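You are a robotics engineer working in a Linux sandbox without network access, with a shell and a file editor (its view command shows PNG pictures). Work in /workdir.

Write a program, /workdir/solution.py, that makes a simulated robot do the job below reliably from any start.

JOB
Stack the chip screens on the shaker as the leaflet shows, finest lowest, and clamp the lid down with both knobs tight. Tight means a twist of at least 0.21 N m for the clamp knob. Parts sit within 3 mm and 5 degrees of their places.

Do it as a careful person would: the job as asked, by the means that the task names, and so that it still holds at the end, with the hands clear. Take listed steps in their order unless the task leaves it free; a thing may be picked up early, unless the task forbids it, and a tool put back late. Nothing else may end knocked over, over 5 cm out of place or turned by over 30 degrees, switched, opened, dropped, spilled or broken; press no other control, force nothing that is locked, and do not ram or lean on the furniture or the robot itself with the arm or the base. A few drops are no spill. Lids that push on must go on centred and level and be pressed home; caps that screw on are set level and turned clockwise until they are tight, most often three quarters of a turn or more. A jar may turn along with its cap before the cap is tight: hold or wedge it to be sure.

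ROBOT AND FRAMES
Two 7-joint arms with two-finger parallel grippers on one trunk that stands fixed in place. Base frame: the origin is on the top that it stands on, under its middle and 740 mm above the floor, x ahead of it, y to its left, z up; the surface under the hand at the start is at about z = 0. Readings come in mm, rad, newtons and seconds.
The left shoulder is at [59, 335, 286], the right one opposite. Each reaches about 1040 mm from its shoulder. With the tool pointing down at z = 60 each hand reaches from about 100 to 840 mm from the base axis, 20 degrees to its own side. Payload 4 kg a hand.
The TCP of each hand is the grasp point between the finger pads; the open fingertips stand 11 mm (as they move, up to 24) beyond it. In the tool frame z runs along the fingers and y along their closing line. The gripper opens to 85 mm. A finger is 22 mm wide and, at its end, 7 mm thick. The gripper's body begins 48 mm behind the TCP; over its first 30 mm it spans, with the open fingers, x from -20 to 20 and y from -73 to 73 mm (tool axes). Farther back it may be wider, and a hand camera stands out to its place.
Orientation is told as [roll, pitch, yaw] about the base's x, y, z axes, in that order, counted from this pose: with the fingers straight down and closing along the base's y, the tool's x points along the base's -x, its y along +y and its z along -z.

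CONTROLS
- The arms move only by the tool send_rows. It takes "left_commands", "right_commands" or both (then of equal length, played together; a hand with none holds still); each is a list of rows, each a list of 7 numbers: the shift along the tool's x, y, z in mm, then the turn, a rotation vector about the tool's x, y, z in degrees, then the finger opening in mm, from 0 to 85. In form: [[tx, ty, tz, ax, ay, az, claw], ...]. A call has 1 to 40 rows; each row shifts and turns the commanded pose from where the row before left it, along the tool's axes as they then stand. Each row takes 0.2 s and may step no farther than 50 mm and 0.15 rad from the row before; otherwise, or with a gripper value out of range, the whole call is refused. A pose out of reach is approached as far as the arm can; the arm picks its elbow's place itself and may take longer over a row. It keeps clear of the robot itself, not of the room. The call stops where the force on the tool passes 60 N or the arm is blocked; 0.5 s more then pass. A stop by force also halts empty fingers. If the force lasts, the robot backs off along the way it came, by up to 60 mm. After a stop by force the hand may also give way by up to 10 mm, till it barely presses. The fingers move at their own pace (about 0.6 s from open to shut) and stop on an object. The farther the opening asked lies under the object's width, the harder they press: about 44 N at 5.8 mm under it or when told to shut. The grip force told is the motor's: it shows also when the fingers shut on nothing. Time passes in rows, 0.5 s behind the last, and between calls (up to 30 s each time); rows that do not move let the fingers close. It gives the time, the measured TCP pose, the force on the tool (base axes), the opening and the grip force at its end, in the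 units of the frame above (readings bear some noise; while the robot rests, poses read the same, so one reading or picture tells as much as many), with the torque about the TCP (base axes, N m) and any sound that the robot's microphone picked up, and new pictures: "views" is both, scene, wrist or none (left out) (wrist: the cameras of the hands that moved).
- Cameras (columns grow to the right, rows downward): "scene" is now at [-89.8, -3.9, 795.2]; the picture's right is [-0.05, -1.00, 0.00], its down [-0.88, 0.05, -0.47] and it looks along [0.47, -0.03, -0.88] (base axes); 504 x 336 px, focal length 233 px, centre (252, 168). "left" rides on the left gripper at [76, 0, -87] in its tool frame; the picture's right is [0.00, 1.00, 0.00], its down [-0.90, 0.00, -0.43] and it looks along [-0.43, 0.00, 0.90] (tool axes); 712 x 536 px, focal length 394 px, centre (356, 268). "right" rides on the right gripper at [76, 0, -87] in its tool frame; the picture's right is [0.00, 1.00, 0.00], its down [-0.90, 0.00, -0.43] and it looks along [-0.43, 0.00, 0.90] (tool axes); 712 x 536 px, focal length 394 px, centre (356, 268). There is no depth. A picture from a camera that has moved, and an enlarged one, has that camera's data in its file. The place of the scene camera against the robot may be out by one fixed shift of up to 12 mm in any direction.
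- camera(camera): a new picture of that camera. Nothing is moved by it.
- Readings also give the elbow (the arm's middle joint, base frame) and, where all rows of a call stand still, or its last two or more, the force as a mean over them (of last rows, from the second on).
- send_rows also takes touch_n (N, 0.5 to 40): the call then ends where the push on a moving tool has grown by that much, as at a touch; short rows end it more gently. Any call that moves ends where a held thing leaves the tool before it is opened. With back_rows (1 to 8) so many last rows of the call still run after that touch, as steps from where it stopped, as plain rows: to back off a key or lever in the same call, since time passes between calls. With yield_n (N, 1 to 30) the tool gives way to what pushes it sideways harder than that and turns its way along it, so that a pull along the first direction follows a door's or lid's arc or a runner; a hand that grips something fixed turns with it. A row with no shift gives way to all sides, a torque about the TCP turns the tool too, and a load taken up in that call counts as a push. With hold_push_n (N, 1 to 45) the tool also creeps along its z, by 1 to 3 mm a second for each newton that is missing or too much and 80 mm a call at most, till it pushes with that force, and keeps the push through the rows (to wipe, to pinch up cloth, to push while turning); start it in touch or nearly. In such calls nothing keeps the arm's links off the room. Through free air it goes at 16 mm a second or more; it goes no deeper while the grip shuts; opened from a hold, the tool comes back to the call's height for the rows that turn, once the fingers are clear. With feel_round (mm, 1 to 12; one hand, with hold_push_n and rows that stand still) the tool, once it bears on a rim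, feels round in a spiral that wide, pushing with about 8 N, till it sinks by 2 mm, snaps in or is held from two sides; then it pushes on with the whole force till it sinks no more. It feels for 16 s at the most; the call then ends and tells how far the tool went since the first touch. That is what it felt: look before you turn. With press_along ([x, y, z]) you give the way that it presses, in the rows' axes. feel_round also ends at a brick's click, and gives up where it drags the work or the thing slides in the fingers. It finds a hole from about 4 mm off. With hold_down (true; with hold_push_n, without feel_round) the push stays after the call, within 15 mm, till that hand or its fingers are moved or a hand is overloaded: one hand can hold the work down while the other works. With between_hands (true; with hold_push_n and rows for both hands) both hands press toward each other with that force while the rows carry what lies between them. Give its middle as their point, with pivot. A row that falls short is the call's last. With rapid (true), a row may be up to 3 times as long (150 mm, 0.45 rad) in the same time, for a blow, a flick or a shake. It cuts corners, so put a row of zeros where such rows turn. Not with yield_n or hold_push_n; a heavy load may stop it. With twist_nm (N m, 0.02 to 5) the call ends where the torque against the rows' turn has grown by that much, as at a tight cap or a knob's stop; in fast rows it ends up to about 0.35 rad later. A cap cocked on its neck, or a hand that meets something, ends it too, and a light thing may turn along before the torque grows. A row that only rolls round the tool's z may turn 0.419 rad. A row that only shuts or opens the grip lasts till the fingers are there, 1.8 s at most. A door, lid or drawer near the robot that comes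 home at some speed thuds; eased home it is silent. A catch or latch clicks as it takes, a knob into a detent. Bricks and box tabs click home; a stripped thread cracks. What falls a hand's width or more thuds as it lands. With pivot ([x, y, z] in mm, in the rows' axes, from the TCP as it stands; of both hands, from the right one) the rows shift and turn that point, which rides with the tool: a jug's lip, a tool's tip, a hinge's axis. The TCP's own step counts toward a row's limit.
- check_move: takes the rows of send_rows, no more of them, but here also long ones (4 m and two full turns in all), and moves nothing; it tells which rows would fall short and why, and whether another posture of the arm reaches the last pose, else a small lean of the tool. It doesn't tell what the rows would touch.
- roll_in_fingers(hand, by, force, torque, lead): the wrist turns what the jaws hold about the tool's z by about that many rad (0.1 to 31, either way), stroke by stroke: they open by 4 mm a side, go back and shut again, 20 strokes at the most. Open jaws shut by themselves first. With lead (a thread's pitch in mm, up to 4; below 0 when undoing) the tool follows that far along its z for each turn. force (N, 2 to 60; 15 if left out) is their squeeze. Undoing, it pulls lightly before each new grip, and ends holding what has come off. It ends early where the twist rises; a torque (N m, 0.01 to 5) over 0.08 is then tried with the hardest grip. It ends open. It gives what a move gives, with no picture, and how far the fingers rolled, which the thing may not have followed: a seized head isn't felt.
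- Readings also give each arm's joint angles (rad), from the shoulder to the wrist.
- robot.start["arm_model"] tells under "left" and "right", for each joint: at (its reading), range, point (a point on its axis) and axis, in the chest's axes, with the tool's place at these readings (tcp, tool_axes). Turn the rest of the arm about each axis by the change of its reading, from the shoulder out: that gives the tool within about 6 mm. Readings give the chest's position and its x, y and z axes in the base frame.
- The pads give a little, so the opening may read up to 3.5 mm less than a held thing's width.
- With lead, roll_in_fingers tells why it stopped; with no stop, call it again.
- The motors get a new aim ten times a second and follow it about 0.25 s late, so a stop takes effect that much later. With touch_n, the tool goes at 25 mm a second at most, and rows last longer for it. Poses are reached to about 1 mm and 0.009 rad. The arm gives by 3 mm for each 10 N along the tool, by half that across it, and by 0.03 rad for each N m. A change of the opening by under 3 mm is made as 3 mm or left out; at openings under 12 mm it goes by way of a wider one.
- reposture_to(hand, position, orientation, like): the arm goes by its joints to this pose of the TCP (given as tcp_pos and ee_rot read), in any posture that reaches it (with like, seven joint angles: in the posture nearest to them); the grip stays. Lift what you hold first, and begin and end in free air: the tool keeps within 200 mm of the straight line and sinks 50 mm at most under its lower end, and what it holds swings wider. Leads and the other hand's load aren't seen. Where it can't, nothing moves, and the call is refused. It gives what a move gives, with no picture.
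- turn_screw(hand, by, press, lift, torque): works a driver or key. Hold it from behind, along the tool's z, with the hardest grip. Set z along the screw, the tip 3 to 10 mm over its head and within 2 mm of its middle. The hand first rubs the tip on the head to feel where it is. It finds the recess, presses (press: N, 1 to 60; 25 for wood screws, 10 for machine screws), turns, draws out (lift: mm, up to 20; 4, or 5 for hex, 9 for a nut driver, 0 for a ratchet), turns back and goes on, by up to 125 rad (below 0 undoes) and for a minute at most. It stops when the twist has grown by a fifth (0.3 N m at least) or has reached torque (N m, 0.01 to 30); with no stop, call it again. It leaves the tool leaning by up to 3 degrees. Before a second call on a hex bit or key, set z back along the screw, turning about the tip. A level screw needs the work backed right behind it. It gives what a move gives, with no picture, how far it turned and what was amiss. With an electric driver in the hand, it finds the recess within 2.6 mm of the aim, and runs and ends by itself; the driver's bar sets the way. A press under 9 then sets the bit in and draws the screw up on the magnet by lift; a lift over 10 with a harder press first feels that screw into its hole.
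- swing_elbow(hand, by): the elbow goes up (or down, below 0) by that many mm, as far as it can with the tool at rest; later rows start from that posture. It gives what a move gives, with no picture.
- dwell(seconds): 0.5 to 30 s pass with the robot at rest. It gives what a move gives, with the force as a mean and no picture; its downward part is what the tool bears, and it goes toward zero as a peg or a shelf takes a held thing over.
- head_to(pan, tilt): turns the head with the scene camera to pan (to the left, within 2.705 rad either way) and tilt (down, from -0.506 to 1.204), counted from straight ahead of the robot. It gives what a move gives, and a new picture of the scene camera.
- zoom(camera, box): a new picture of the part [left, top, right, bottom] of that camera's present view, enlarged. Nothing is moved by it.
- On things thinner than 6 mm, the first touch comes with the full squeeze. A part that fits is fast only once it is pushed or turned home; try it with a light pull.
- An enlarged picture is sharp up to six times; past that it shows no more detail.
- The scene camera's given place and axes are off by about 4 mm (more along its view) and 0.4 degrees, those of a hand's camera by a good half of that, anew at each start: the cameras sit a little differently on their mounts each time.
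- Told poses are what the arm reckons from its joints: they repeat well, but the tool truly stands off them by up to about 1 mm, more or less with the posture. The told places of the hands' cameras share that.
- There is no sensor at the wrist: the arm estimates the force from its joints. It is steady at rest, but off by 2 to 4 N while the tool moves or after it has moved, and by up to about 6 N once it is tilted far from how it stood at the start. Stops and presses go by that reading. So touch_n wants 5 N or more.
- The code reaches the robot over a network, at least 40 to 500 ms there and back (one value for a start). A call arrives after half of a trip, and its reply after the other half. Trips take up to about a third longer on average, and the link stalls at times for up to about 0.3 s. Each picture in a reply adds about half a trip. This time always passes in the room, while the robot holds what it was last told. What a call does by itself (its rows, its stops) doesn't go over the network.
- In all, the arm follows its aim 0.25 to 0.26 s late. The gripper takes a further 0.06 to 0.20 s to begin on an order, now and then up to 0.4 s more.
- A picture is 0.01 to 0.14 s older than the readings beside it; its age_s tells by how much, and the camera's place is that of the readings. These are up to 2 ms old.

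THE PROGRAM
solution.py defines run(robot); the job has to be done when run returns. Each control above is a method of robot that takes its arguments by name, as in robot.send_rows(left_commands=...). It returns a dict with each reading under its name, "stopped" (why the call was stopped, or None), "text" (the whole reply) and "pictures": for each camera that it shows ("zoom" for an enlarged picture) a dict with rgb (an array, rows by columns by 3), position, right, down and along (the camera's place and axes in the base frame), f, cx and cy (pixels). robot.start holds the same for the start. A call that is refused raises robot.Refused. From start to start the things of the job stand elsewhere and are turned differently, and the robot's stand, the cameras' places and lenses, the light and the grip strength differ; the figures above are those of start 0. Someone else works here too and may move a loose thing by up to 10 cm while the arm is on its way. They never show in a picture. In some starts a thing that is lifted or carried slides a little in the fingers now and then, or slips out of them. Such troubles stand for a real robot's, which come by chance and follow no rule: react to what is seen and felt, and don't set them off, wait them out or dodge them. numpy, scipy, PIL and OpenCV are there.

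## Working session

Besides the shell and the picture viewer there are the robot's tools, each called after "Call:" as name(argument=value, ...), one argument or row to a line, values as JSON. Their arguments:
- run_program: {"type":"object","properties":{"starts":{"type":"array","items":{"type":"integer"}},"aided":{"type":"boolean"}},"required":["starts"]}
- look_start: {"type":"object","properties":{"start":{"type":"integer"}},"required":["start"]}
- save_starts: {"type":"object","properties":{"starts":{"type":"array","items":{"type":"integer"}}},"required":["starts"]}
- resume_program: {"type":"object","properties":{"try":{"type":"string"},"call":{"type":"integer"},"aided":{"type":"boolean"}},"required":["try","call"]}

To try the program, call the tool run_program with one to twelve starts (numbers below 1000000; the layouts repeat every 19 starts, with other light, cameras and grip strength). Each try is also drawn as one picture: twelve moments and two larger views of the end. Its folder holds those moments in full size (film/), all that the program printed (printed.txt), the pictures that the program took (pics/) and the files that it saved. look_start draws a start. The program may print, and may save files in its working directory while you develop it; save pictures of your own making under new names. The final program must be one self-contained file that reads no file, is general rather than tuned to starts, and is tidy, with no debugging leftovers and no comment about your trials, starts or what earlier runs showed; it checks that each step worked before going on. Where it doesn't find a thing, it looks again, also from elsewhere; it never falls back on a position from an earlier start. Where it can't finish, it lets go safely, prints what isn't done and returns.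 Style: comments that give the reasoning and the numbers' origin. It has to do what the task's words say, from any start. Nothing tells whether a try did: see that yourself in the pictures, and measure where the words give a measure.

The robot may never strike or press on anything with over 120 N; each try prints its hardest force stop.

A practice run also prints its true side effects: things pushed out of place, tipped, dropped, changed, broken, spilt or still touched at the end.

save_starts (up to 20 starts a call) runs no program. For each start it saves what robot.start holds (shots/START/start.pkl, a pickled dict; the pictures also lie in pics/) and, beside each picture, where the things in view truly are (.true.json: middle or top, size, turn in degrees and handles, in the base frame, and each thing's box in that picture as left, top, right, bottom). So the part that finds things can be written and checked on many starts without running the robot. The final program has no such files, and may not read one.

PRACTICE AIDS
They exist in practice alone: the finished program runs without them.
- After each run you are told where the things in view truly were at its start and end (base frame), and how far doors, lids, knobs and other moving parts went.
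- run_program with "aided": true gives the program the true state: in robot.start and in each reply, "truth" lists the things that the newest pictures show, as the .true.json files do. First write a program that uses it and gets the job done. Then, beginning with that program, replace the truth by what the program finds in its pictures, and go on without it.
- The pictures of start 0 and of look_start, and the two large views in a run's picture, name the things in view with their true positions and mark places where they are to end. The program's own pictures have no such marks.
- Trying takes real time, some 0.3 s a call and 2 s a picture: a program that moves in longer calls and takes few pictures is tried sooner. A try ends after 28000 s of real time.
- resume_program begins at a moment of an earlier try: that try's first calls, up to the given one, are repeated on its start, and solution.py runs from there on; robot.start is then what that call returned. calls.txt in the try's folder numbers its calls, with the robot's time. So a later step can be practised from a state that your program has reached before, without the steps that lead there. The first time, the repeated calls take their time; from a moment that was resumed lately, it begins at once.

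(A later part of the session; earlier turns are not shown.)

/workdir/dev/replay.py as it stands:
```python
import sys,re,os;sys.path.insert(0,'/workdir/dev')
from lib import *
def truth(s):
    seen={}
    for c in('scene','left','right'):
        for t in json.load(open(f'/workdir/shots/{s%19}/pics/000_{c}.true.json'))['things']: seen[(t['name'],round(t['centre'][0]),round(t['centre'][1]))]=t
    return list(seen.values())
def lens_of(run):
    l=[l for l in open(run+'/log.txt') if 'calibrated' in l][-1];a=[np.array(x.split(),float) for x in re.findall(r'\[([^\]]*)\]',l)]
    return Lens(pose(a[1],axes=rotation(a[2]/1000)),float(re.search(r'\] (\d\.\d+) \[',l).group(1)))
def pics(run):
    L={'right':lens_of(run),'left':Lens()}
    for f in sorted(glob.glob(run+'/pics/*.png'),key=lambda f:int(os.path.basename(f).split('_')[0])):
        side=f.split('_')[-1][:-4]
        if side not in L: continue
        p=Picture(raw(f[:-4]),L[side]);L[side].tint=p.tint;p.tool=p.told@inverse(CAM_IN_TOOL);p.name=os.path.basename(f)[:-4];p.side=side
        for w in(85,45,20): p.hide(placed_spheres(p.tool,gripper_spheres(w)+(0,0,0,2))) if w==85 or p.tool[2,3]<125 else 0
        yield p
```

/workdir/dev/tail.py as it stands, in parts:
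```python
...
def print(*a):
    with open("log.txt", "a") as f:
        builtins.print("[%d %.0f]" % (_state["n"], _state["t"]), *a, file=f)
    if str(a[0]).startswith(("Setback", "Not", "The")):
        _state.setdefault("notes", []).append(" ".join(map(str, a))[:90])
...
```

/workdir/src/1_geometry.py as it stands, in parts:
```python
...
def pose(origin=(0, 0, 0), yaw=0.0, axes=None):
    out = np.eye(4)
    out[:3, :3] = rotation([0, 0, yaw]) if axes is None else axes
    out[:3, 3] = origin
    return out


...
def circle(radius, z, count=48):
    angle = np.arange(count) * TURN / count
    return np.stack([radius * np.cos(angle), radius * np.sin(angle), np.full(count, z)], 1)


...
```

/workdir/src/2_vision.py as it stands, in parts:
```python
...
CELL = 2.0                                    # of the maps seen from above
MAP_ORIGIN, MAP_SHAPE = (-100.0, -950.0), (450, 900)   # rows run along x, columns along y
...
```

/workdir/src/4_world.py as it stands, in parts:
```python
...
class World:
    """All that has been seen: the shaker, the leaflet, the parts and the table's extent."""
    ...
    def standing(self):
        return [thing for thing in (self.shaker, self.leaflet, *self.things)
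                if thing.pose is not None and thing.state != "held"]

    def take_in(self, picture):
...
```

View /tmp/m.png

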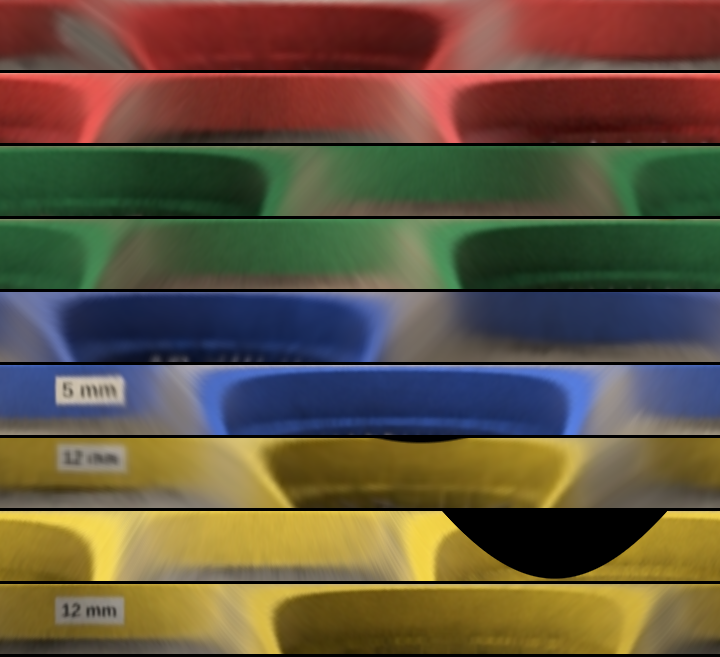

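```bash
cd /workdir; python3 - <<'E'
import sys;sys.path.insert(0,'/workdir/dev')
from replay import *
ims=[]
for s in(0,5,6):
    w=World()
    for p in pics(f'/workdir/runs/015_start{s}'):
        if int(p.name.split('_')[0])>17: break
        w.take_in(p)
    im=np.dstack([w.bare*200]*3).astype(np.uint8)
    for t in w.standing():
        c=((t.pose[:2,3]-MAP_ORIGIN)/CELL).astype(int);cv2.circle(im,(int(c[1]),int(c[0])),int(min(t.kind.radius,60)/2),(255,0,0),1)
    ims.append(im[::-1,::-1][:420])
    T=truth(s);print(s,[(t.kind.name[:5],round(min(math.dist(u['centre'][:2],t.pose[:2,3]) for u in T),1)) for t in w.things if t.pose is not None],w.leaflet.pose[:2,3],w.left,w.right)
Image.fromarray(np.vstack(ims)).resize((720,1008)).save('/tmp/m.png')
E
grep -h -A12 '"clamp knob"' runs/011_start1/pics/199*true.json 2>/dev/null | tr -d ' \n' | cut -c1-600; ls runs/011_start1/pics | tail -3
```

```text
0 [('catch', 2.2), ('blue ', 5.1), ('yello', 7.4), ('red s', 3.8), ('lid', 1.7), ('clamp', 1.4), ('washe', 0.4), ('washe', 1.1), ('knob', 2.4), ('knob', 1.9)] [ 540.96 -235.17] 848.0 -586.0
5 [('catch', 3.0), ('blue ', 4.5), ('green', 4.9), ('yello', 6.8), ('red s', 4.8), ('lid', 1.8), ('clamp', 1.2), ('washe', 4.5), ('washe', 1.8), ('knob', 1.9), ('knob', 2.3)] [ 539.62 -188.03] 736.0 -696.0
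6 [('catch', 1.4), ('blue ', 2.8), ('green', 0.9), ('yello', 3.3), ('lid', 1.3), ('clamp', 0.9), ('washe', 1.0), ('washe', 1.2), ('knob', 1.4), ('knob', 0.7)] [ 527.97 -468.24] 520.0 -914.0
197_right.png
199_right.json
199_right.png
```

View /tmp/m.png

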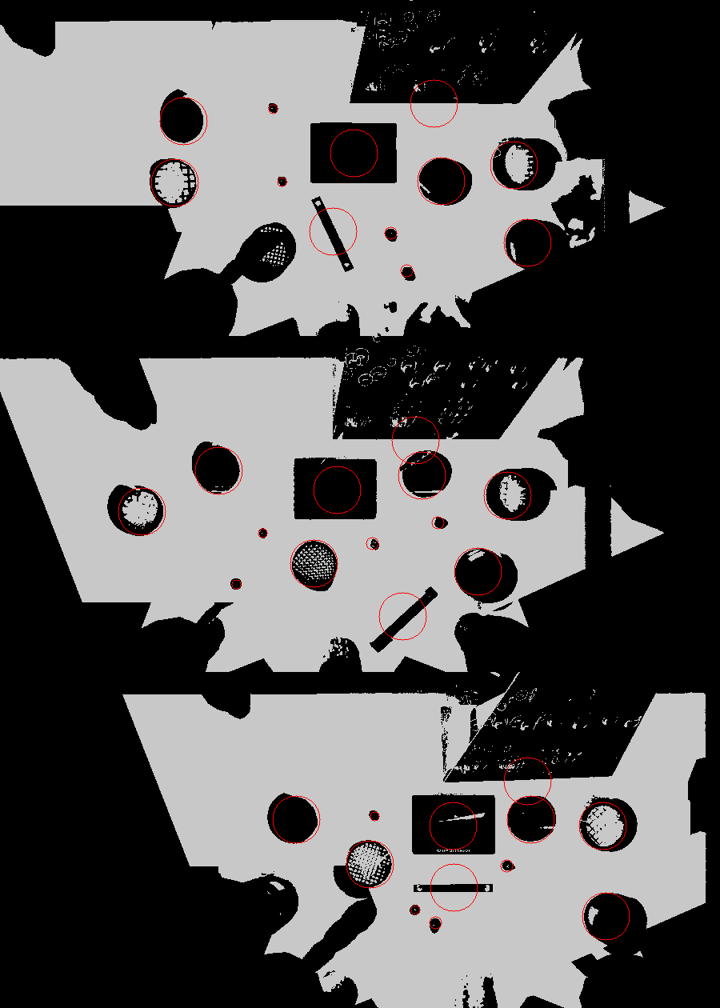

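```bash
cd /workdir && ls && cat build.sh && wc -l src/* dev/* && cat src/1_geometry.py
```

```text
__pycache__
build.sh
dev
pics
runs
shots
solution.py
src
start0
#!/bin/bash
# build.sh [final]: join the pieces; "final" drops the DEBUG lines
cd /workdir
if [ "$1" = final ]; then cat src/[0-9]_*.py | grep -v '# DEBUG$' > solution.py; else cat src/[0-9]_*.py $1 > solution.py; fi
python3 -m py_compile solution.py && wc -l solution.py
  272 src/1_geometry.py
  422 src/2_vision.py
  167 src/3_arms.py
  154 src/4_world.py
  180 src/5_planner.py
  393 src/6_job.py
   77 dev/base.py
   36 dev/dims.py
   26 dev/lib.py
   11 dev/mont.py
   18 dev/replay.py
   30 dev/tail.py
   44 dev/vis.py
 1830 total
"""Stack the chip screens on the shaker as the leaflet shows, and clamp the lid down.

The leaflet's order: catch pan; blue, green, yellow and red screen (finest first, size
labels to the front); lid; clamp bar; two washers; two knobs.

The hand cameras find every part by its colour and fit its outline.  The right hand,
whose camera is first calibrated on the shaker, does all the fitting together.  A part
that it cannot take in a useful grip is first put down on a free spot, by either hand.
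Each part is measured on the table, in the fingers and in its place.

Units are mm, rad, N and s; a pose is a 4 x 4 matrix in the base frame.
"""
import itertools
import math
from dataclasses import dataclass, field

import cv2
import numpy as np
from scipy.optimize import least_squares
from scipy.spatial.distance import cdist
from scipy.spatial.transform import Rotation

QUARTER = math.pi / 2
TURN = 2 * math.pi


class Setback(Exception):
    """A step did not work; it may be tried again."""


class GiveUp(Exception):
    """The job cannot be finished."""


# ---------------------------------------------------------------- poses

TOOL_DOWN = np.diag([-1.0, 1.0, -1.0])   # the tool's axes at roll = pitch = yaw = 0


def rotation(vector):
    return cv2.Rodrigues(np.array(vector, float))[0]


def rotation_vector(matrix):
    return cv2.Rodrigues(np.array(matrix[:3, :3]))[0][:, 0]


def pose(origin=(0, 0, 0), yaw=0.0, axes=None):
    out = np.eye(4)
    out[:3, :3] = rotation([0, 0, yaw]) if axes is None else axes
    out[:3, 3] = origin
    return out


def told_pose(origin, axes):
    """A pose from three axes as the robot tells them, rounded and so not quite square."""
    return pose(origin, axes=Rotation.from_matrix(np.transpose(axes)).as_matrix())


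def tool_pose(origin, yaw, lean=0.0):
    """Fingers down and camera looking toward yaw; lean tips the tool about its closing line."""
    return pose(origin, axes=rotation([0, 0, yaw]) @ rotation([0, lean, 0]) @ TOOL_DOWN)


def inverse(frame):
    return pose(-frame[:3, :3].T @ frame[:3, 3], axes=frame[:3, :3].T)


def carried(frame, points):
    return np.asarray(points, float) @ frame[:3, :3].T + frame[:3, 3]


def shifted(frame, shift):
    return pose(frame[:3, 3] + shift, axes=frame[:3, :3])


def raised(frame, by):
    return shifted(frame, (0, 0, by))


def at_height(frame, z):
    return raised(frame, z - frame[2, 3])


def heading(frame):
    """The yaw of a part or a tool, told by its y axis."""
    return math.atan2(-frame[0, 1], frame[1, 1])


def tilt(frame):
    return math.acos(np.clip(frame[2, 2], -1, 1))


def apart(a, b):
    """The distance of two poses, seen from above."""
    return math.dist(a[:2, 3], b[:2, 3])


def mismatch(a, b):
    """The distance and the angle between two poses."""
    return math.dist(a[:3, 3], b[:3, 3]), np.linalg.norm(rotation_vector(inverse(a) @ b))


def in_steps(path, pace, turn_pace=0.14):
    """The poses after a path's first, filled in so that no step is longer than the paces."""
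    poses = []
    for start, end in zip(path, path[1:]):
        shift, turn = end[:3, 3] - start[:3, 3], rotation_vector(inverse(start) @ end)
        count = math.ceil(max(np.linalg.norm(shift) / pace, np.linalg.norm(turn) / turn_pace))
        poses += [pose(start[:3, 3] + shift * k / count, axes=start[:3, :3] @ rotation(turn * k / count))
                  for k in range(1, count + 1)]
    return poses or [path[-1]]


def wrapped(angle, period=TURN):
    return (angle + period / 2) % period - period / 2


def ramp(value, zero, one):
    return np.clip((value - zero) / (one - zero), 0, 1)


def circle(radius, z, count=48):
    angle = np.arange(count) * TURN / count
    return np.stack([radius * np.cos(angle), radius * np.sin(angle), np.full(count, z)], 1)


def block(xs, ys, zs):
    return np.array(list(itertools.product(xs, ys, zs)), float)


def rounded(half_x, half_y, corner, z):
    """A rectangle with rounded corners."""
    arc = circle(corner, z, 24)[:7] + (half_x - corner, half_y - corner, 0)
    return np.vstack([arc * (x, y, 1) for x in (-1, 1) for y in (-1, 1)])


def hexagon(flats, corner, z):
    """A hexagon with rounded corners and two flats square to y."""
    middle = np.repeat(np.arange(6), 5) * TURN / 6
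    normal = middle + np.tile(np.linspace(-1, 1, 5), 6) * TURN / 12
    reach = (flats / 2 - corner) / math.cos(TURN / 12)
    return np.stack([reach * np.cos(middle) + corner * np.cos(normal),
                     reach * np.sin(middle) + corner * np.sin(normal), np.full(30, z)], 1)


# ---------------------------------------------------------------- the parts
# Sizes are measured from calibrated close-ups.  A part's frame lies in the middle of its
# underside with z up; a screen's label faces its -x, and the bar lies along its y.

@dataclass(frozen=True)
class Grasp:
    width: float          # of what comes between the pads
    height: float         # of the TCP over the part's underside; the tips are 24 mm lower
    yaws: tuple           # of the tool, in degrees
    offsets: tuple = (0,)  # of the TCP from the part's middle, along the closing line

    @property
    def opening(self):
        """For the approach: 10 mm to spare on either side."""
        return self.width + 20


@dataclass(frozen=True, eq=False)
class Kind:
    name: str
    colour: str
    radius: float         # of the footprint
    height: float
    outline: np.ndarray   # points whose convex hull is the silhouette
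    solids: tuple         # lower and upper corners, as (radius, z) or as (x, y, z)
    grasp: Grasp = None
    count: int = 1
    round: bool = True
    labelled: bool = False
    holes: tuple = ()     # outlines of holes in its top


ROD_Y, ROD_TOP = 82.0, 244.0
SKIRT = 8.0               # pan, screens and lid nest this deep in the rim below
ANY_YAW = tuple(range(0, 360, 15))


def tray(height):
    return np.vstack([circle(56, 0, 72), circle(60, SKIRT, 72), circle(60, height, 72)])


# At 120 mm the pan and the screens are too wide for the jaws, so they go by their wall.
TRAY_SOLIDS = (((56, 0), (60, 36)), ((0, 0), (60, 9)))
BY_WALL = Grasp(4, 40, ANY_YAW, (-58.2, 58.2))
PAN = Kind("catch pan", "grey", 60, 36, tray(36), TRAY_SOLIDS, BY_WALL)
SCREENS = [Kind(colour + " screen", colour, 60, 36, tray(36), TRAY_SOLIDS, BY_WALL, labelled=True)
           for colour in ("blue", "green", "yellow", "red")]
LID = Kind("lid", "black", 60, 30, tray(30), (((0, 0), (60, 30)),), Grasp(26, 38, ANY_YAW))
BAR = Kind("clamp bar", "metal", 99, 12, block((-13, 13), np.linspace(-98, 98, 15), (0, 12)),
           (((-13, -98, 0), (13, 98, 12)),), Grasp(26, 26, (90, 270)), round=False,
           holes=tuple(circle(4.8, 12) + (0, y, 0) for y in (-ROD_Y, ROD_Y)))
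WASHER = Kind("washer", "orange", 12, 6, np.vstack([circle(12, 0.2), circle(12, 5.9)]),
              (((0, 0), (12, 6)),), Grasp(24, 25.5, ANY_YAW), count=2)
KNOB = Kind("knob", "black", 17, 20,
            np.vstack([circle(11, 0, 24), hexagon(31.2, 7, 7), hexagon(31.2, 7, 18.5), hexagon(29, 6, 20)]),
            (((0, 0), (18, 20)),), Grasp(33, 32, tuple(range(0, 360, 60))), count=2, round=False)
KINDS = [PAN, *SCREENS, LID, BAR, WASHER, KNOB]

# The shaker's frame lies on the table under the seat ring; its label faces -x.
DECK = 40.0               # the top of its base
SEAT_RING = np.vstack([circle(64, DECK, 72), circle(64, DECK + 8, 72)])
BOLTS = [np.vstack([circle(4.8, DECK + 2, 18), circle(4.8, DECK + 4, 18)]) + (x, y, 0)
         for x in (-60, 60) for y in (-90, 90)]
ROD_TIPS = [circle(4, ROD_TOP - 1, 24) + (0, y, 0) for y in (-ROD_Y, ROD_Y)]
SHAKER = Kind("shaker", "teal", 130, DECK,
              np.vstack([rounded(75, 105, 8, 8), rounded(75, 105, 8, 32), rounded(70, 100, 5, DECK)]),
              (((-75, -105, 0), (75, 105, DECK + 4)), ((0, 0), (64, DECK + 8)),
               *(((-4, y - 4, 0), (4, y + 4, ROD_TOP)) for y in (-ROD_Y, ROD_Y))), round=False)

# The leaflet leans on an easel; its frame lies in the middle of the sheet's foot.
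EASEL_DEPTH, EASEL_HEIGHT, EASEL_HALF = 193.0, 265.0, 210.0
LEAFLET = Kind("leaflet", "paper", EASEL_HALF, EASEL_HEIGHT,
               np.vstack([block([0], (-EASEL_HALF, EASEL_HALF), [0]),
                          block([EASEL_DEPTH], (-EASEL_HALF, EASEL_HALF), [EASEL_HEIGHT])]),
               tuple(((EASEL_DEPTH * k / 24, -EASEL_HALF, 0),
                      (EASEL_DEPTH, EASEL_HALF, EASEL_HEIGHT * (k + 1) / 24)) for k in range(24)),
               round=False)

# The places in the leaflet's order, as kind, y and z in the shaker's frame.  Each tray
# raises the stack by its height less the skirt; the bar lies on the lid's boss.
LID_Z = DECK + 5 * (PAN.height - SKIRT)
BAR_Z = LID_Z + LID.height
WASHER_Z = BAR_Z + BAR.height
KNOB_Z = WASHER_Z + WASHER.height
PLACES = ([(kind, 0, DECK + k * (PAN.height - SKIRT)) for k, kind in enumerate([PAN, *SCREENS, LID])]
          + [(BAR, 0, BAR_Z)] + [(WASHER, y, WASHER_Z) for y in (-ROD_Y, ROD_Y)]
          + [(KNOB, y, KNOB_Z) for y in (-ROD_Y, ROD_Y)])


# ---------------------------------------------------------------- the robot's bulk
# Spheres are rows of x, y, z and radius.

CAMERA = np.array([76.0, 0.0, -87.0])   # in the tool's frame
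WRIST = 310.0                           # from the TCP back to the wrist's pivot


def fingertip(opening):
    """How far the tips stand beyond the TCP: they swing on 57 mm links, 11 (open) to 24."""
    return math.sqrt(57.0 ** 2 - (opening / 2 - 5) ** 2) - 32.7


def gripper_spheres(opening):
    """The fingers with their links, and the housing, in the tool's frame."""
    gap, tip = opening / 2, fingertip(opening)
    knuckle = np.array([gap + 19, tip - 52])
    link = np.array([55 + opening / 12, -63 - opening * 0.28])
    side = [(x, gap + 4, tip - 4, 4) for x in (-7, 0, 7)] + [(0, 22, -70, 24)]
    for x in (-6, 6):
        side += [(x, gap + 7, tip - back, 7) for back in (13, 24, 35)]
        side += [(x, *(knuckle + share * (link - knuckle)), 14) for share in (0, 0.5, 1)]
        side += [(x, gap / 2 + 8, tip / 2 - 58, 14)]
    return np.vstack([side, np.multiply(side, (1, -1, 1, 1))])


WRIST_SPHERES = np.array(
    [(-42, 0, -100, 22), (0, 0, -WRIST, 55)] + [(0, 0, -z, 41) for z in range(110, 290, 35)]
    + [(82, 0, -102, 26), (55, 0, -112, 12)]                 # the camera and its strut
    + [(55, y, -152, 24) for y in (-28, 0, 28)], float)      # the module behind it

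# The trunk's foot, plate and pole, and the columns under the shoulders, in the base frame.
STAND_SOLIDS = (((0, 0), (52, 130)), ((-80, -45, 80), (62, 45, 125)), ((0, 0), (32, 900)))
COLUMN_SOLIDS = (((0, 0), (50, 345)),)


def placed_spheres(frame, spheres):
    return np.column_stack([carried(frame, spheres[:, :3]), spheres[:, 3]])
```

```bash
cd /workdir && cat src/2_vision.py
```

```text
# ---------------------------------------------------------------- pictures

CELL = 2.0                                    # of the maps seen from above
MAP_ORIGIN, MAP_SHAPE = (-100.0, -950.0), (450, 900)   # rows run along x, columns along y
MAP_TO_BASE = np.array([[0, CELL, MAP_ORIGIN[0]], [CELL, 0, MAP_ORIGIN[1]], [0, 0, 1]])


def table_tint(chroma, lightness, guess):
    """The table's chroma and lightness in a picture: the mode near a guess, or the commonest."""
    lit = lightness > math.log(60)
    chroma, lightness = chroma[lit], lightness[lit]
    if guess is None:
        counts, cools, greens = np.histogram2d(*chroma.T, bins=(40, 20),
                                               range=((-0.75, 0.05), (-0.2, 0.2)))
        counts = cv2.GaussianBlur(counts, (0, 0), 1)
        # The leaflet and the wall may fill as much of the picture, but both are cooler.
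        peaks = np.argwhere((counts == cv2.dilate(counts, np.ones((5, 5))))
                            & (counts > 0.4 * counts.max()))
        guess = np.array([cools[peaks[0, 0]], greens[peaks[0, 1]]]) + 0.01
    tint = guess
    for width in (0.07, 0.06, 0.05, 0.04, 0.04):
        near = np.linalg.norm(chroma - tint, axis=1) < width
        if near.sum() < 100:
            return guess, float(np.percentile(lightness, 75)) if len(lightness) else 5.0
        tint = np.median(chroma[near], 0)
    return tint, float(np.percentile(lightness[near], 60))


@dataclass
class Lens:
    """How a hand's camera differs from what the robot tells of it."""
    mount: np.ndarray = field(default_factory=pose)   # in the told camera's frame
    zoom: float = 1.0                                 # true over told focal length
    tint: np.ndarray = None                           # of the table in its last picture


class Picture:
    """A hand camera's picture, with its colours told apart relative to the table's.

    Ratios of the channels, as differences of logarithms, stay the same in shadow, and
    taking the table's away removes the camera's colour cast and exposure.
    """

    def __init__(self, data, lens):
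        self.told = told_pose(data["position"], [data["right"], data["down"], data["along"]])
        self.told_focal = data["f"]
        self.use(lens)
        self.centre = np.array([data["cx"], data["cy"]]) - 0.5   # pixel middles are whole
        self.rgb = cv2.GaussianBlur(np.asarray(data["rgb"], np.float32), (0, 0), 0.8)
        red, green, blue = cv2.split(np.log(self.rgb + 4))
        chroma = np.dstack([blue - red, green - (red + blue) / 2])
        lightness = (red + green + blue) / 3
        self.tint, level = table_tint(chroma[::4, ::4], lightness[::4, ::4], lens.tint)
        self.cool, self.green = cv2.split((chroma - self.tint).astype(np.float32))
        self.light = lightness - np.float32(level)
        self.clear = np.ones(self.light.shape, np.float32)   # 0 where the robot is in the way
        self.classes = {}

    def use(self, lens):
        self.frame, self.focal = self.told @ lens.mount, self.told_focal * lens.zoom

    def colour(self, name):
        """How well each pixel fits a colour, 0 to 1."""
        if name not in self.classes:
            self.classes[name] = self._classify(name).astype(np.float32)
        return self.classes[name]

    def _classify(self, name):
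        cool, green, light = self.cool, self.green, self.light
        if name == "table":
            return ramp(np.hypot(cool, green), 0.085, 0.055) * ramp(light, -1.2, -0.9)
        if name == "bare":
            return 1 - self.colour("teal")
        # Grey things are 0.2 cooler and 0.04 less green than the beige table.
        hues = {"red": (208, 24, 0.6), "orange": (176, 18, 0.6), "yellow": (157, 17, 0.6),
                "green": (66, 32, 0.3), "blue": (-14, 24, 0.5), "teal": (14, 26, 0.24)}
        if name in hues:
            hue, spread, strength = hues[name]
            off = np.abs(wrapped(np.degrees(np.arctan2(green + 0.04, cool - 0.2)) - hue, 360))
            return (ramp(off, spread + 4, spread - 4)
                    * ramp(np.hypot(cool - 0.2, green + 0.04), 0.75 * strength, 1.1 * strength))
        neutral = (ramp(cool, 0.04, 0.09) * ramp(cool, 0.48, 0.38)
                   * ramp(np.abs(green + 0.04), 0.16, 0.10))
        if name == "black":   # the chroma of very dark pixels is mostly noise
            very_dark = ramp(light, -1.1, -1.4) * ramp(np.hypot(cool - 0.2, green), 0.6, 0.4)
            return np.maximum(neutral * ramp(light, -0.3, -0.5), very_dark)
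        darkest = {"grey": -1.1, "metal": -0.9, "paper": -0.15}[name]
        return neutral * ramp(light, darkest - 0.3, darkest + 0.1)

    def project(self, points):
        """Pixels and depths of base-frame points."""
        local = (points - self.frame[:3, 3]) @ self.frame[:3, :3]
        depth = np.maximum(local[..., 2], 5.0)
        return self.centre + self.focal * local[..., :2] / depth[..., None], depth

    def at(self, image, pixels):
        """Values at a two-dimensional array of pixels; 0 outside the picture."""
        pixels = np.clip(pixels, -9, 9000).astype(np.float32)
        return cv2.remap(image, pixels[..., 0], pixels[..., 1], cv2.INTER_LINEAR)

    def on(self, image, points):
        return self.at(image, self.project(points)[0][None])[0]

    def hide(self, spheres):
        """Mark what these spheres (rows of x, y, z, radius) cover as not to be seen."""
        for *centre, radius in spheres:
            sight = np.array(centre) - self.frame[:3, 3]
            distance = np.linalg.norm(sight)
            if sight @ self.frame[:3, 2] < 0.3 * distance or distance < radius + 5:
                continue
            across = np.linalg.svd(sight[None])[2][1:]
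            rim = centre + circle(radius / math.sqrt(1 - (radius / distance) ** 2), 0, 14)[:, :2] @ across
            cv2.fillConvexPoly(self.clear, self.project(rim)[0].clip(-4e3, 4e3).astype(np.int32), 0)

    def from_above(self, image, z):
        """The picture as a map of the level plane at height z."""
        axes, origin = self.frame[:3, :3], self.frame[:3, 3]
        lens = np.array([[self.focal, 0, self.centre[0]], [0, self.focal, self.centre[1]], [0, 0, 1]])
        plane = axes.T @ np.array([[1, 0, -origin[0]], [0, 1, -origin[1]], [0, 0, z - origin[2]]])
        # Rays flatter than 20 degrees show the table too coarsely, or not at all.
        rows, columns = np.ogrid[:MAP_SHAPE[0], :MAP_SHAPE[1]]
        x, y = MAP_ORIGIN[0] + CELL * rows - origin[0], MAP_ORIGIN[1] + CELL * columns - origin[1]
        steep = x ** 2 + y ** 2 < (2.7 * (origin[2] - z)) ** 2
        ahead = x * plane[2, 0] + y * plane[2, 1] + axes[2, 2] * (z - origin[2]) > 0
        return (steep & ahead) * cv2.warpPerspective(
            image, lens @ plane @ MAP_TO_BASE, MAP_SHAPE[::-1],
            flags=cv2.INTER_LINEAR | cv2.WARP_INVERSE_MAP)


# ---------------------------------------------------------------- fitting outlines

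def silhouette(picture, points):
    """Points spread along the outline of a convex body, their pixels and outward normals."""
    pixels = picture.project(points)[0]
    order = cv2.convexHull(pixels.astype(np.float32), returnPoints=False)[:, 0]
    after = np.roll(order, -1)
    sides = pixels[after] - pixels[order]
    lengths = np.linalg.norm(sides, axis=1) + 1e-9
    ends = np.cumsum(lengths)
    count = int(np.clip(ends[-1] / 3, 16, 240))
    along = (np.arange(count) + 0.5) * ends[-1] / count
    side = np.searchsorted(ends, along)
    share = 1 - (ends[side] - along) / lengths[side]
    spots = points[order[side]] + share[:, None] * (points[after[side]] - points[order[side]])
    seen = picture.project(spots)[0]
    normals = sides[side, ::-1] * (1, -1) / lengths[side, None]
    normals *= np.sign(np.sum(normals * (seen - seen.mean(0))))
    return spots, seen, normals


def find_edges(picture, colour, pixels, normals, reach):
    """Look along each normal for the step out of the colour (with None, for any step).

    The colour tells which step is meant, the plain contrast tells just where it lies.
    Gives the offsets in pixels, where one was found, and where the view was clear.
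    """
    steps = np.arange(-reach - 2.5, reach + 2.6, 0.5)
    lines = pixels[:, None] + steps[None, :, None] * normals[:, None]
    rgb = picture.at(picture.rgb, lines)
    clear = picture.at(picture.clear, lines) > 0.99
    contrast = np.linalg.norm(rgb[:, 6:-4] - rgb[:, 4:-6], axis=2)
    leaves = 1.0 * clear[:, :-10] * clear[:, 10:]
    if colour:
        member = picture.at(picture.colour(colour), lines)
        leaves *= np.clip(member[:, :-10] - member[:, 10:], 0, 1)
    steps = steps[5:-5]
    score = np.sqrt(contrast) * leaves * (1 - 0.3 * np.abs(steps) / reach)
    row, best = np.arange(len(pixels))[:, None], score.argmax(1)[:, None]
    found = (leaves[row, best] > 0.3) & (contrast[row, best] > (4 if colour else 9))
    close = np.clip(best + np.arange(-3, 4), 1, len(steps) - 2)
    peak = close[row, contrast[row, close].argmax(1)[:, None]]
    before, here, after = (contrast[row, peak + k] for k in (-1, 0, 1))
    between = np.clip((before - after) / np.minimum(before - 2 * here + after, -1e-6) / 2, -1, 1)
    middle = clear.shape[1] // 2
    return (steps[peak] + between / 2)[:, 0], found[:, 0], clear[:, middle - 5] & clear[:, middle + 5]


class Edges:
    """What a picture shows along the outlines of a part at a given pose."""

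    def __init__(self, picture, kind, where, reach):
        """reach: how far to look to either side, in mm (2.5 pixels at the least)."""
        lines = [silhouette(picture, carried(where, points)) for points in (kind.outline, *kind.holes)]
        self.spots, self.pixels, self.normals = map(np.concatenate, zip(*lines))
        self.depth = picture.project(self.spots)[1]
        self.scale = picture.focal / np.median(self.depth)   # pixels to the mm
        self.window = max(2.5, round(reach * self.scale))
        colours = [kind.colour] + [None] * len(kind.holes)
        seen = [find_edges(picture, colour, *line[1:], self.window) for colour, line in zip(colours, lines)]
        self.offsets, self.found, self.clear = map(np.concatenate, zip(*seen))
        self.outer = np.arange(len(self.spots)) < len(lines[0][0])
        # Edges at a part's top are crisp; those at its foot are blurred by its shadow.
        self.blur = 1 + 1.5 * ramp(carried(inverse(where), self.spots)[:, 2] / kind.height, 0.8, 0.3)


@dataclass
class Fit:
    pose: np.ndarray
    support: float      # the share of the outline in clear view that has an edge right on it
    in_view: float      # the share of the outline that is in clear view
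    on_table: float     # the share of that with bare table just outside
    error: float        # of the edges, mm
    scale: float        # pixels to the mm

    @property
    def merit(self):
        return self.support - self.error / 3


def fit_outline(picture, kind, start, freedom, about=None, reach=10.0):
    """Move a pose until the part's silhouette lies on the picture's edges.

    freedom: how far the pose may be off along and about the axes of the frame `about`
    (the part's own if None).  reach: how far off the outline may lie at first, mm.
    """
    about = start if about is None else about
    freedom, change, now = np.array(freedom, float), np.zeros(6), start
    for share in (1, 0.8, 0.6, 0.4, 0.25, 0.15, 0, 0):
        edges = Edges(picture, kind, now, share * reach)
        found = edges.found
        if found.sum() < 8:
            break
        # How each pixel moves along its normal with a small shift and turn of the part.
        outward = np.sum(edges.normals * (edges.pixels - picture.centre), 1)
        pull = np.column_stack([edges.normals * picture.focal, -outward]) / edges.depth[:, None]
        pull = pull @ picture.frame[:3, :3].T @ about[:3, :3]
        lever = carried(inverse(about), edges.spots) - change[:3]
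        slopes = (np.hstack([pull, np.cross(lever, pull)]) * freedom)[found]
        offsets, step = edges.offsets[found], np.zeros(6)
        for tolerance in edges.window * np.array([1, 0.5, 0.25, 0.2]):
            # Neighbouring edges err alike, so some 10 of them count as one of 0.3 pixels.
            weighted = slopes.T / (edges.blur[found] * (1 + ((offsets - slopes @ step) / tolerance) ** 2)) ** 2
            step = np.linalg.solve(weighted @ slopes + np.eye(6),
                                   weighted @ offsets - change / np.maximum(freedom, 1e-9))
        change = change + step * freedom
        now = about @ pose(change[:3], axes=rotation(change[3:])) @ inverse(about) @ start
    return judge(picture, kind, now)


def judge(picture, kind, where):
    edges = Edges(picture, kind, where, 3.0)
    misfit = np.abs(edges.offsets) / edges.blur
    close = edges.found & edges.clear & (misfit < max(1.2, 0.7 * edges.scale))
    beside = edges.pixels + edges.normals * (4 + edges.scale)
    outside = picture.at(picture.colour("table"), beside[None])[0][edges.clear & edges.outer]
    error = math.sqrt(np.mean(misfit[close] ** 2)) / edges.scale if close.any() else 9.0
    return Fit(where, close.sum() / max(edges.clear.sum(), 1), edges.clear.mean(),
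               outside.sum() / max(len(outside), 1), error, edges.scale)


def fit_lying(picture, kind, start, reach=8.0):
    """Fit a thing that lies flat: its place and, if its outline shows that, its yaw."""
    level = pose(start[:3, 3], heading(start))
    # It may also seem to lie a little nearer or farther, by the camera's own error.
    freedom = (30, 30, 0.5, 0, 0, 0 if kind.round else 0.4)
    fits = [fit_outline(picture, kind, level @ pose(yaw=turn), freedom, reach=reach)
            for turn in ((-0.35, 0, 0.35) if kind is KNOB else (0,))]
    fit = max(fits, key=lambda fit: fit.merit)
    # Slide it along the line of sight back to its floor.
    sight = carried(fit.pose, (0, 0, kind.height)) - picture.frame[:3, 3]
    fit.pose = shifted(fit.pose, sight * (start[2, 3] - fit.pose[2, 3]) / min(sight[2], -50))
    return fit


# ---------------------------------------------------------------- finding things

def stencils(kind, yaw):
    """Weights, seen from above, for where a thing's colour should be and where it should not."""
    half = int((kind.radius + 40) / CELL)
    rows, columns = np.mgrid[-half:half + 1, -half:half + 1] * CELL
    x = rows * math.cos(yaw) + columns * math.sin(yaw)
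    y = np.abs(columns * math.cos(yaw) - rows * math.sin(yaw))
    if kind is LEAFLET:
        inside = (x > 3) & (x < 30) & (y < EASEL_HALF - 4)
        outside = ((x > -18) & (x < -3) & (y < EASEL_HALF)
                   | (x > 0) & (x < 30) & (y > EASEL_HALF + 10) & (y < EASEL_HALF + 40))
    elif kind in (BAR, SHAKER):
        beyond = np.maximum(np.abs(x) - kind.outline[:, 0].max(), y - kind.outline[:, 1].max())
        inside, outside = (beyond < -3) & (beyond > -20), (beyond > 6) & (beyond < 16)
    else:
        beyond = np.hypot(x, y) - kind.radius
        depth = 5 if kind.labelled else 7 if kind is WASHER else kind.radius
        inside, outside = (beyond < -0.5) & (beyond > -depth), (beyond > 3) & (beyond < 9)
    return [(part / part.sum()).astype(np.float32) for part in (inside, outside)]


def detect(picture, kind, floor=0.0):
    """All things of a kind that lie flat at this height, best first."""
    signed = (picture.colour(kind.colour) - 0.5) * picture.clear
    top = picture.from_above(signed, floor + (0 if kind is LEAFLET else kind.outline[:, 2].max()))
    # Just outside a thing, either the plane of its top or that of its foot shows the ground.
    around = np.minimum(top, picture.from_above(signed, floor))
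    occupied = np.argwhere(top > 0.2)
    if len(occupied) < 10:
        return []
    low = np.maximum(occupied.min(0) - 30, 0)
    window = tuple(slice(a, b) for a, b in zip(low, occupied.max(0) + 30))
    yaws = {BAR: range(-90, 90, 10), SHAKER: range(-45, 46, 9), LEAFLET: range(-12, 13, 3)}
    yaws = np.radians(yaws.get(kind, [0]))
    scores = np.array([sum(sign * cv2.filter2D(image[window], -1, weights, borderType=cv2.BORDER_CONSTANT)
                           for sign, image, weights in zip((1, -1), (top, around), stencils(kind, yaw)))
                       for yaw in yaws])
    best, fits = scores.max(0), []
    for _ in range(kind.count + 3):
        row, column = np.unravel_index(best.argmax(), best.shape)
        if best[row, column] < 0.38:
            break
        cv2.circle(best, (int(column), int(row)), int(min(kind.radius, 60) / CELL), -1, -1)
        place = MAP_ORIGIN + CELL * (low + (row, column))
        fit = fit_lying(picture, kind, pose((*place, floor), yaws[scores[:, row, column].argmax()]))
        if believable(picture, kind, fit) and all(apart(fit.pose, other.pose) > 15 for other in fits):
            fits.append(fit)
    return sorted(fits, key=lambda fit: -fit.support * fit.in_view)


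def believable(picture, kind, fit):
    if kind is LEAFLET:
        return fit.support > 0.4 and fit.in_view > 0.25 and fit.on_table > 0.25
    # A bit of a larger thing's edge can pass for a small one, but not with table all round.
    support, in_view, on_table = (0.7, 0.8, 0.55) if kind.count > 1 else (0.6, 0.55, 0.35)
    if fit.support < support or fit.in_view < in_view or fit.on_table < on_table:
        return False
    if kind in (PAN, LID):
        # Both are colourless and of a size, but the lid is far darker.
        inside = carried(fit.pose, np.vstack([circle(25, 15), circle(40, 15)]))
        light = picture.on(picture.light, inside)[picture.on(picture.clear, inside) > 0.99]
        return len(light) > 10 and (np.median(light) < -0.85) == (kind is LID)
    return True


def mesh_turn(picture, where):
    """By how much a screen's wires are turned against its pose (+-45 degrees), or None."""
    grid = np.mgrid[-46:46:0.4, -46:46:0.4].transpose(1, 2, 0)
    spots = np.dstack([grid, np.full(grid.shape[:2], 7.0)])
    eye = carried(inverse(where), picture.frame[:3, 3])
    at_rim = spots + (eye - spots) * (36 - 7) / (eye[2] - 7)
    pixels = picture.project(carried(where, spots))[0]
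    usable = ((np.linalg.norm(grid, axis=2) < 45) & (np.linalg.norm(at_rim[..., :2], axis=2) < 54)
              & (picture.at(picture.clear, pixels) > 0.99))
    usable = cv2.erode(usable.astype(np.uint8), np.ones((7, 7))) > 0
    if usable.mean() < 0.1:
        return None
    image = picture.at(picture.light, pixels)
    image = (image - cv2.GaussianBlur(image, (0, 0), 8)) * cv2.GaussianBlur(usable * 1.0, (0, 0), 2) * usable
    # The wires make a cross in the spectrum; fourfold angles bring its four arms together.
    power = np.abs(np.fft.fft2(image, (512, 512))) ** 2
    along, across = np.meshgrid(*[np.fft.fftfreq(512, 0.4)] * 2, indexing="ij")
    band = (np.hypot(along, across) > 1 / 22) & (np.hypot(along, across) < 1 / 3)
    weight = power[band] ** 2
    mean = np.sum(weight * np.exp(4j * np.arctan2(across, along)[band])) / weight.sum()
    return np.angle(mean) / 4 if abs(mean) > 0.6 else None


def label_signs(picture, kind, where):
    """For each quarter turn from the pose's -x: the label is there (1), is not (-1), unseen (0)."""
    angle, z = (a.ravel() for a in np.meshgrid(np.linspace(-0.24, 0.24, 15), np.linspace(18, 26, 5)))
    patch = np.stack([-60 * np.cos(angle), 60 * np.sin(angle), z], 1)
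    signs = []
    for quarter in range(4):
        side = where @ pose(yaw=quarter * QUARTER)
        sight = carried(inverse(side), picture.frame[:3, 3]) - (-60, 0, 22)
        spots = carried(side, patch)
        # The 15 mm high label must show at least some 6 pixels high.
        size = 15 * picture.focal * -sight[0] / (sight @ sight)
        if size < 6 or -sight[0] < 0.25 * np.linalg.norm(sight) or picture.on(picture.clear, spots).mean() < 0.8:
            signs.append(0)
            continue
        # Whatever hides the wall also hides the band under the label's place.
        below = carried(side, patch * (1, 1, 0) + (0, 0, 10.5))
        plain, band = (picture.on(picture.colour(kind.colour), p).mean() for p in (spots, below))
        signs.append(-1 if plain > 0.85 else 1 if plain < 0.35 and band > 0.4 else 0)
    return np.array(signs)


# ---------------------------------------------------------------- calibration

def calibrate(pictures, shaker):
    """Fit a camera's lens and the shaker's pose to pictures of it from several sides.

    Gives the lens, the shaker's pose and the edges' median misfit in pixels.
    """
    # What each unknown may be off by: the mount's shift and turn, the focal length, and
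    # the shaker's x, y and yaw.
    spread = np.array([3, 3, 3, 0.006, 0.006, 0.006, 0.012, 10, 10, 0.05])

    def apply(unknowns):
        change = unknowns * spread
        lens = Lens(pose(change[:3], axes=rotation(change[3:6])), 1 + change[6])
        for picture in pictures:
            picture.use(lens)
        return lens, shaker @ pose((*change[7:9], 0), change[9])

    def misfits(unknowns, sightings):
        frame = apply(unknowns)[1]
        return np.concatenate([np.sum((picture.project(carried(frame, spots))[0] - edges) * normals, 1)
                               for picture, spots, edges, normals in sightings])

    # The large seat ring first; once it fits, the bolts and the rods' tips are near enough.
    ring, bolts = [(SEAT_RING, "black")], [(bolt, "bare") for bolt in BOLTS]
    unknowns = np.zeros(len(spread))
    for reach, marks, tips in [(10, ring, False), (6, ring, False), (3, ring + bolts, False),
                               (2, ring + bolts, True), (1, ring + bolts, True), (0.5, ring + bolts, True)]:
        frame, sightings = apply(unknowns)[1], []
        for picture in pictures:
            # Only from right above does a rod's tip show as a plain disc.
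            above = [(tip, "bare") for tip in ROD_TIPS
                     if tips and apart(picture.frame, frame @ pose(tip.mean(0))) < 8]
            for outline, colour in marks + above:
                spots, pixels, normals = silhouette(picture, carried(frame, outline))
                window = max(2.5, round(reach * picture.focal / picture.project(spots)[1].mean()))
                offsets, found, _ = find_edges(picture, colour, pixels, normals, window)
                if found.mean() > (0.3 if outline is SEAT_RING else 0.8):
                    sightings.append((picture, carried(inverse(frame), spots)[found],
                                      (pixels + normals * offsets[:, None])[found], normals[found]))
        if len(sightings) < len(pictures):
            raise Setback("the shaker's seat ring does not show")
        unknowns = least_squares(lambda guess: np.append(np.arcsinh(misfits(guess, sightings) * 2) / 2, guess),
                                 unknowns).x
    misfit = np.median(np.abs(misfits(unknowns, sightings)))
    return *apply(unknowns), misfit
```

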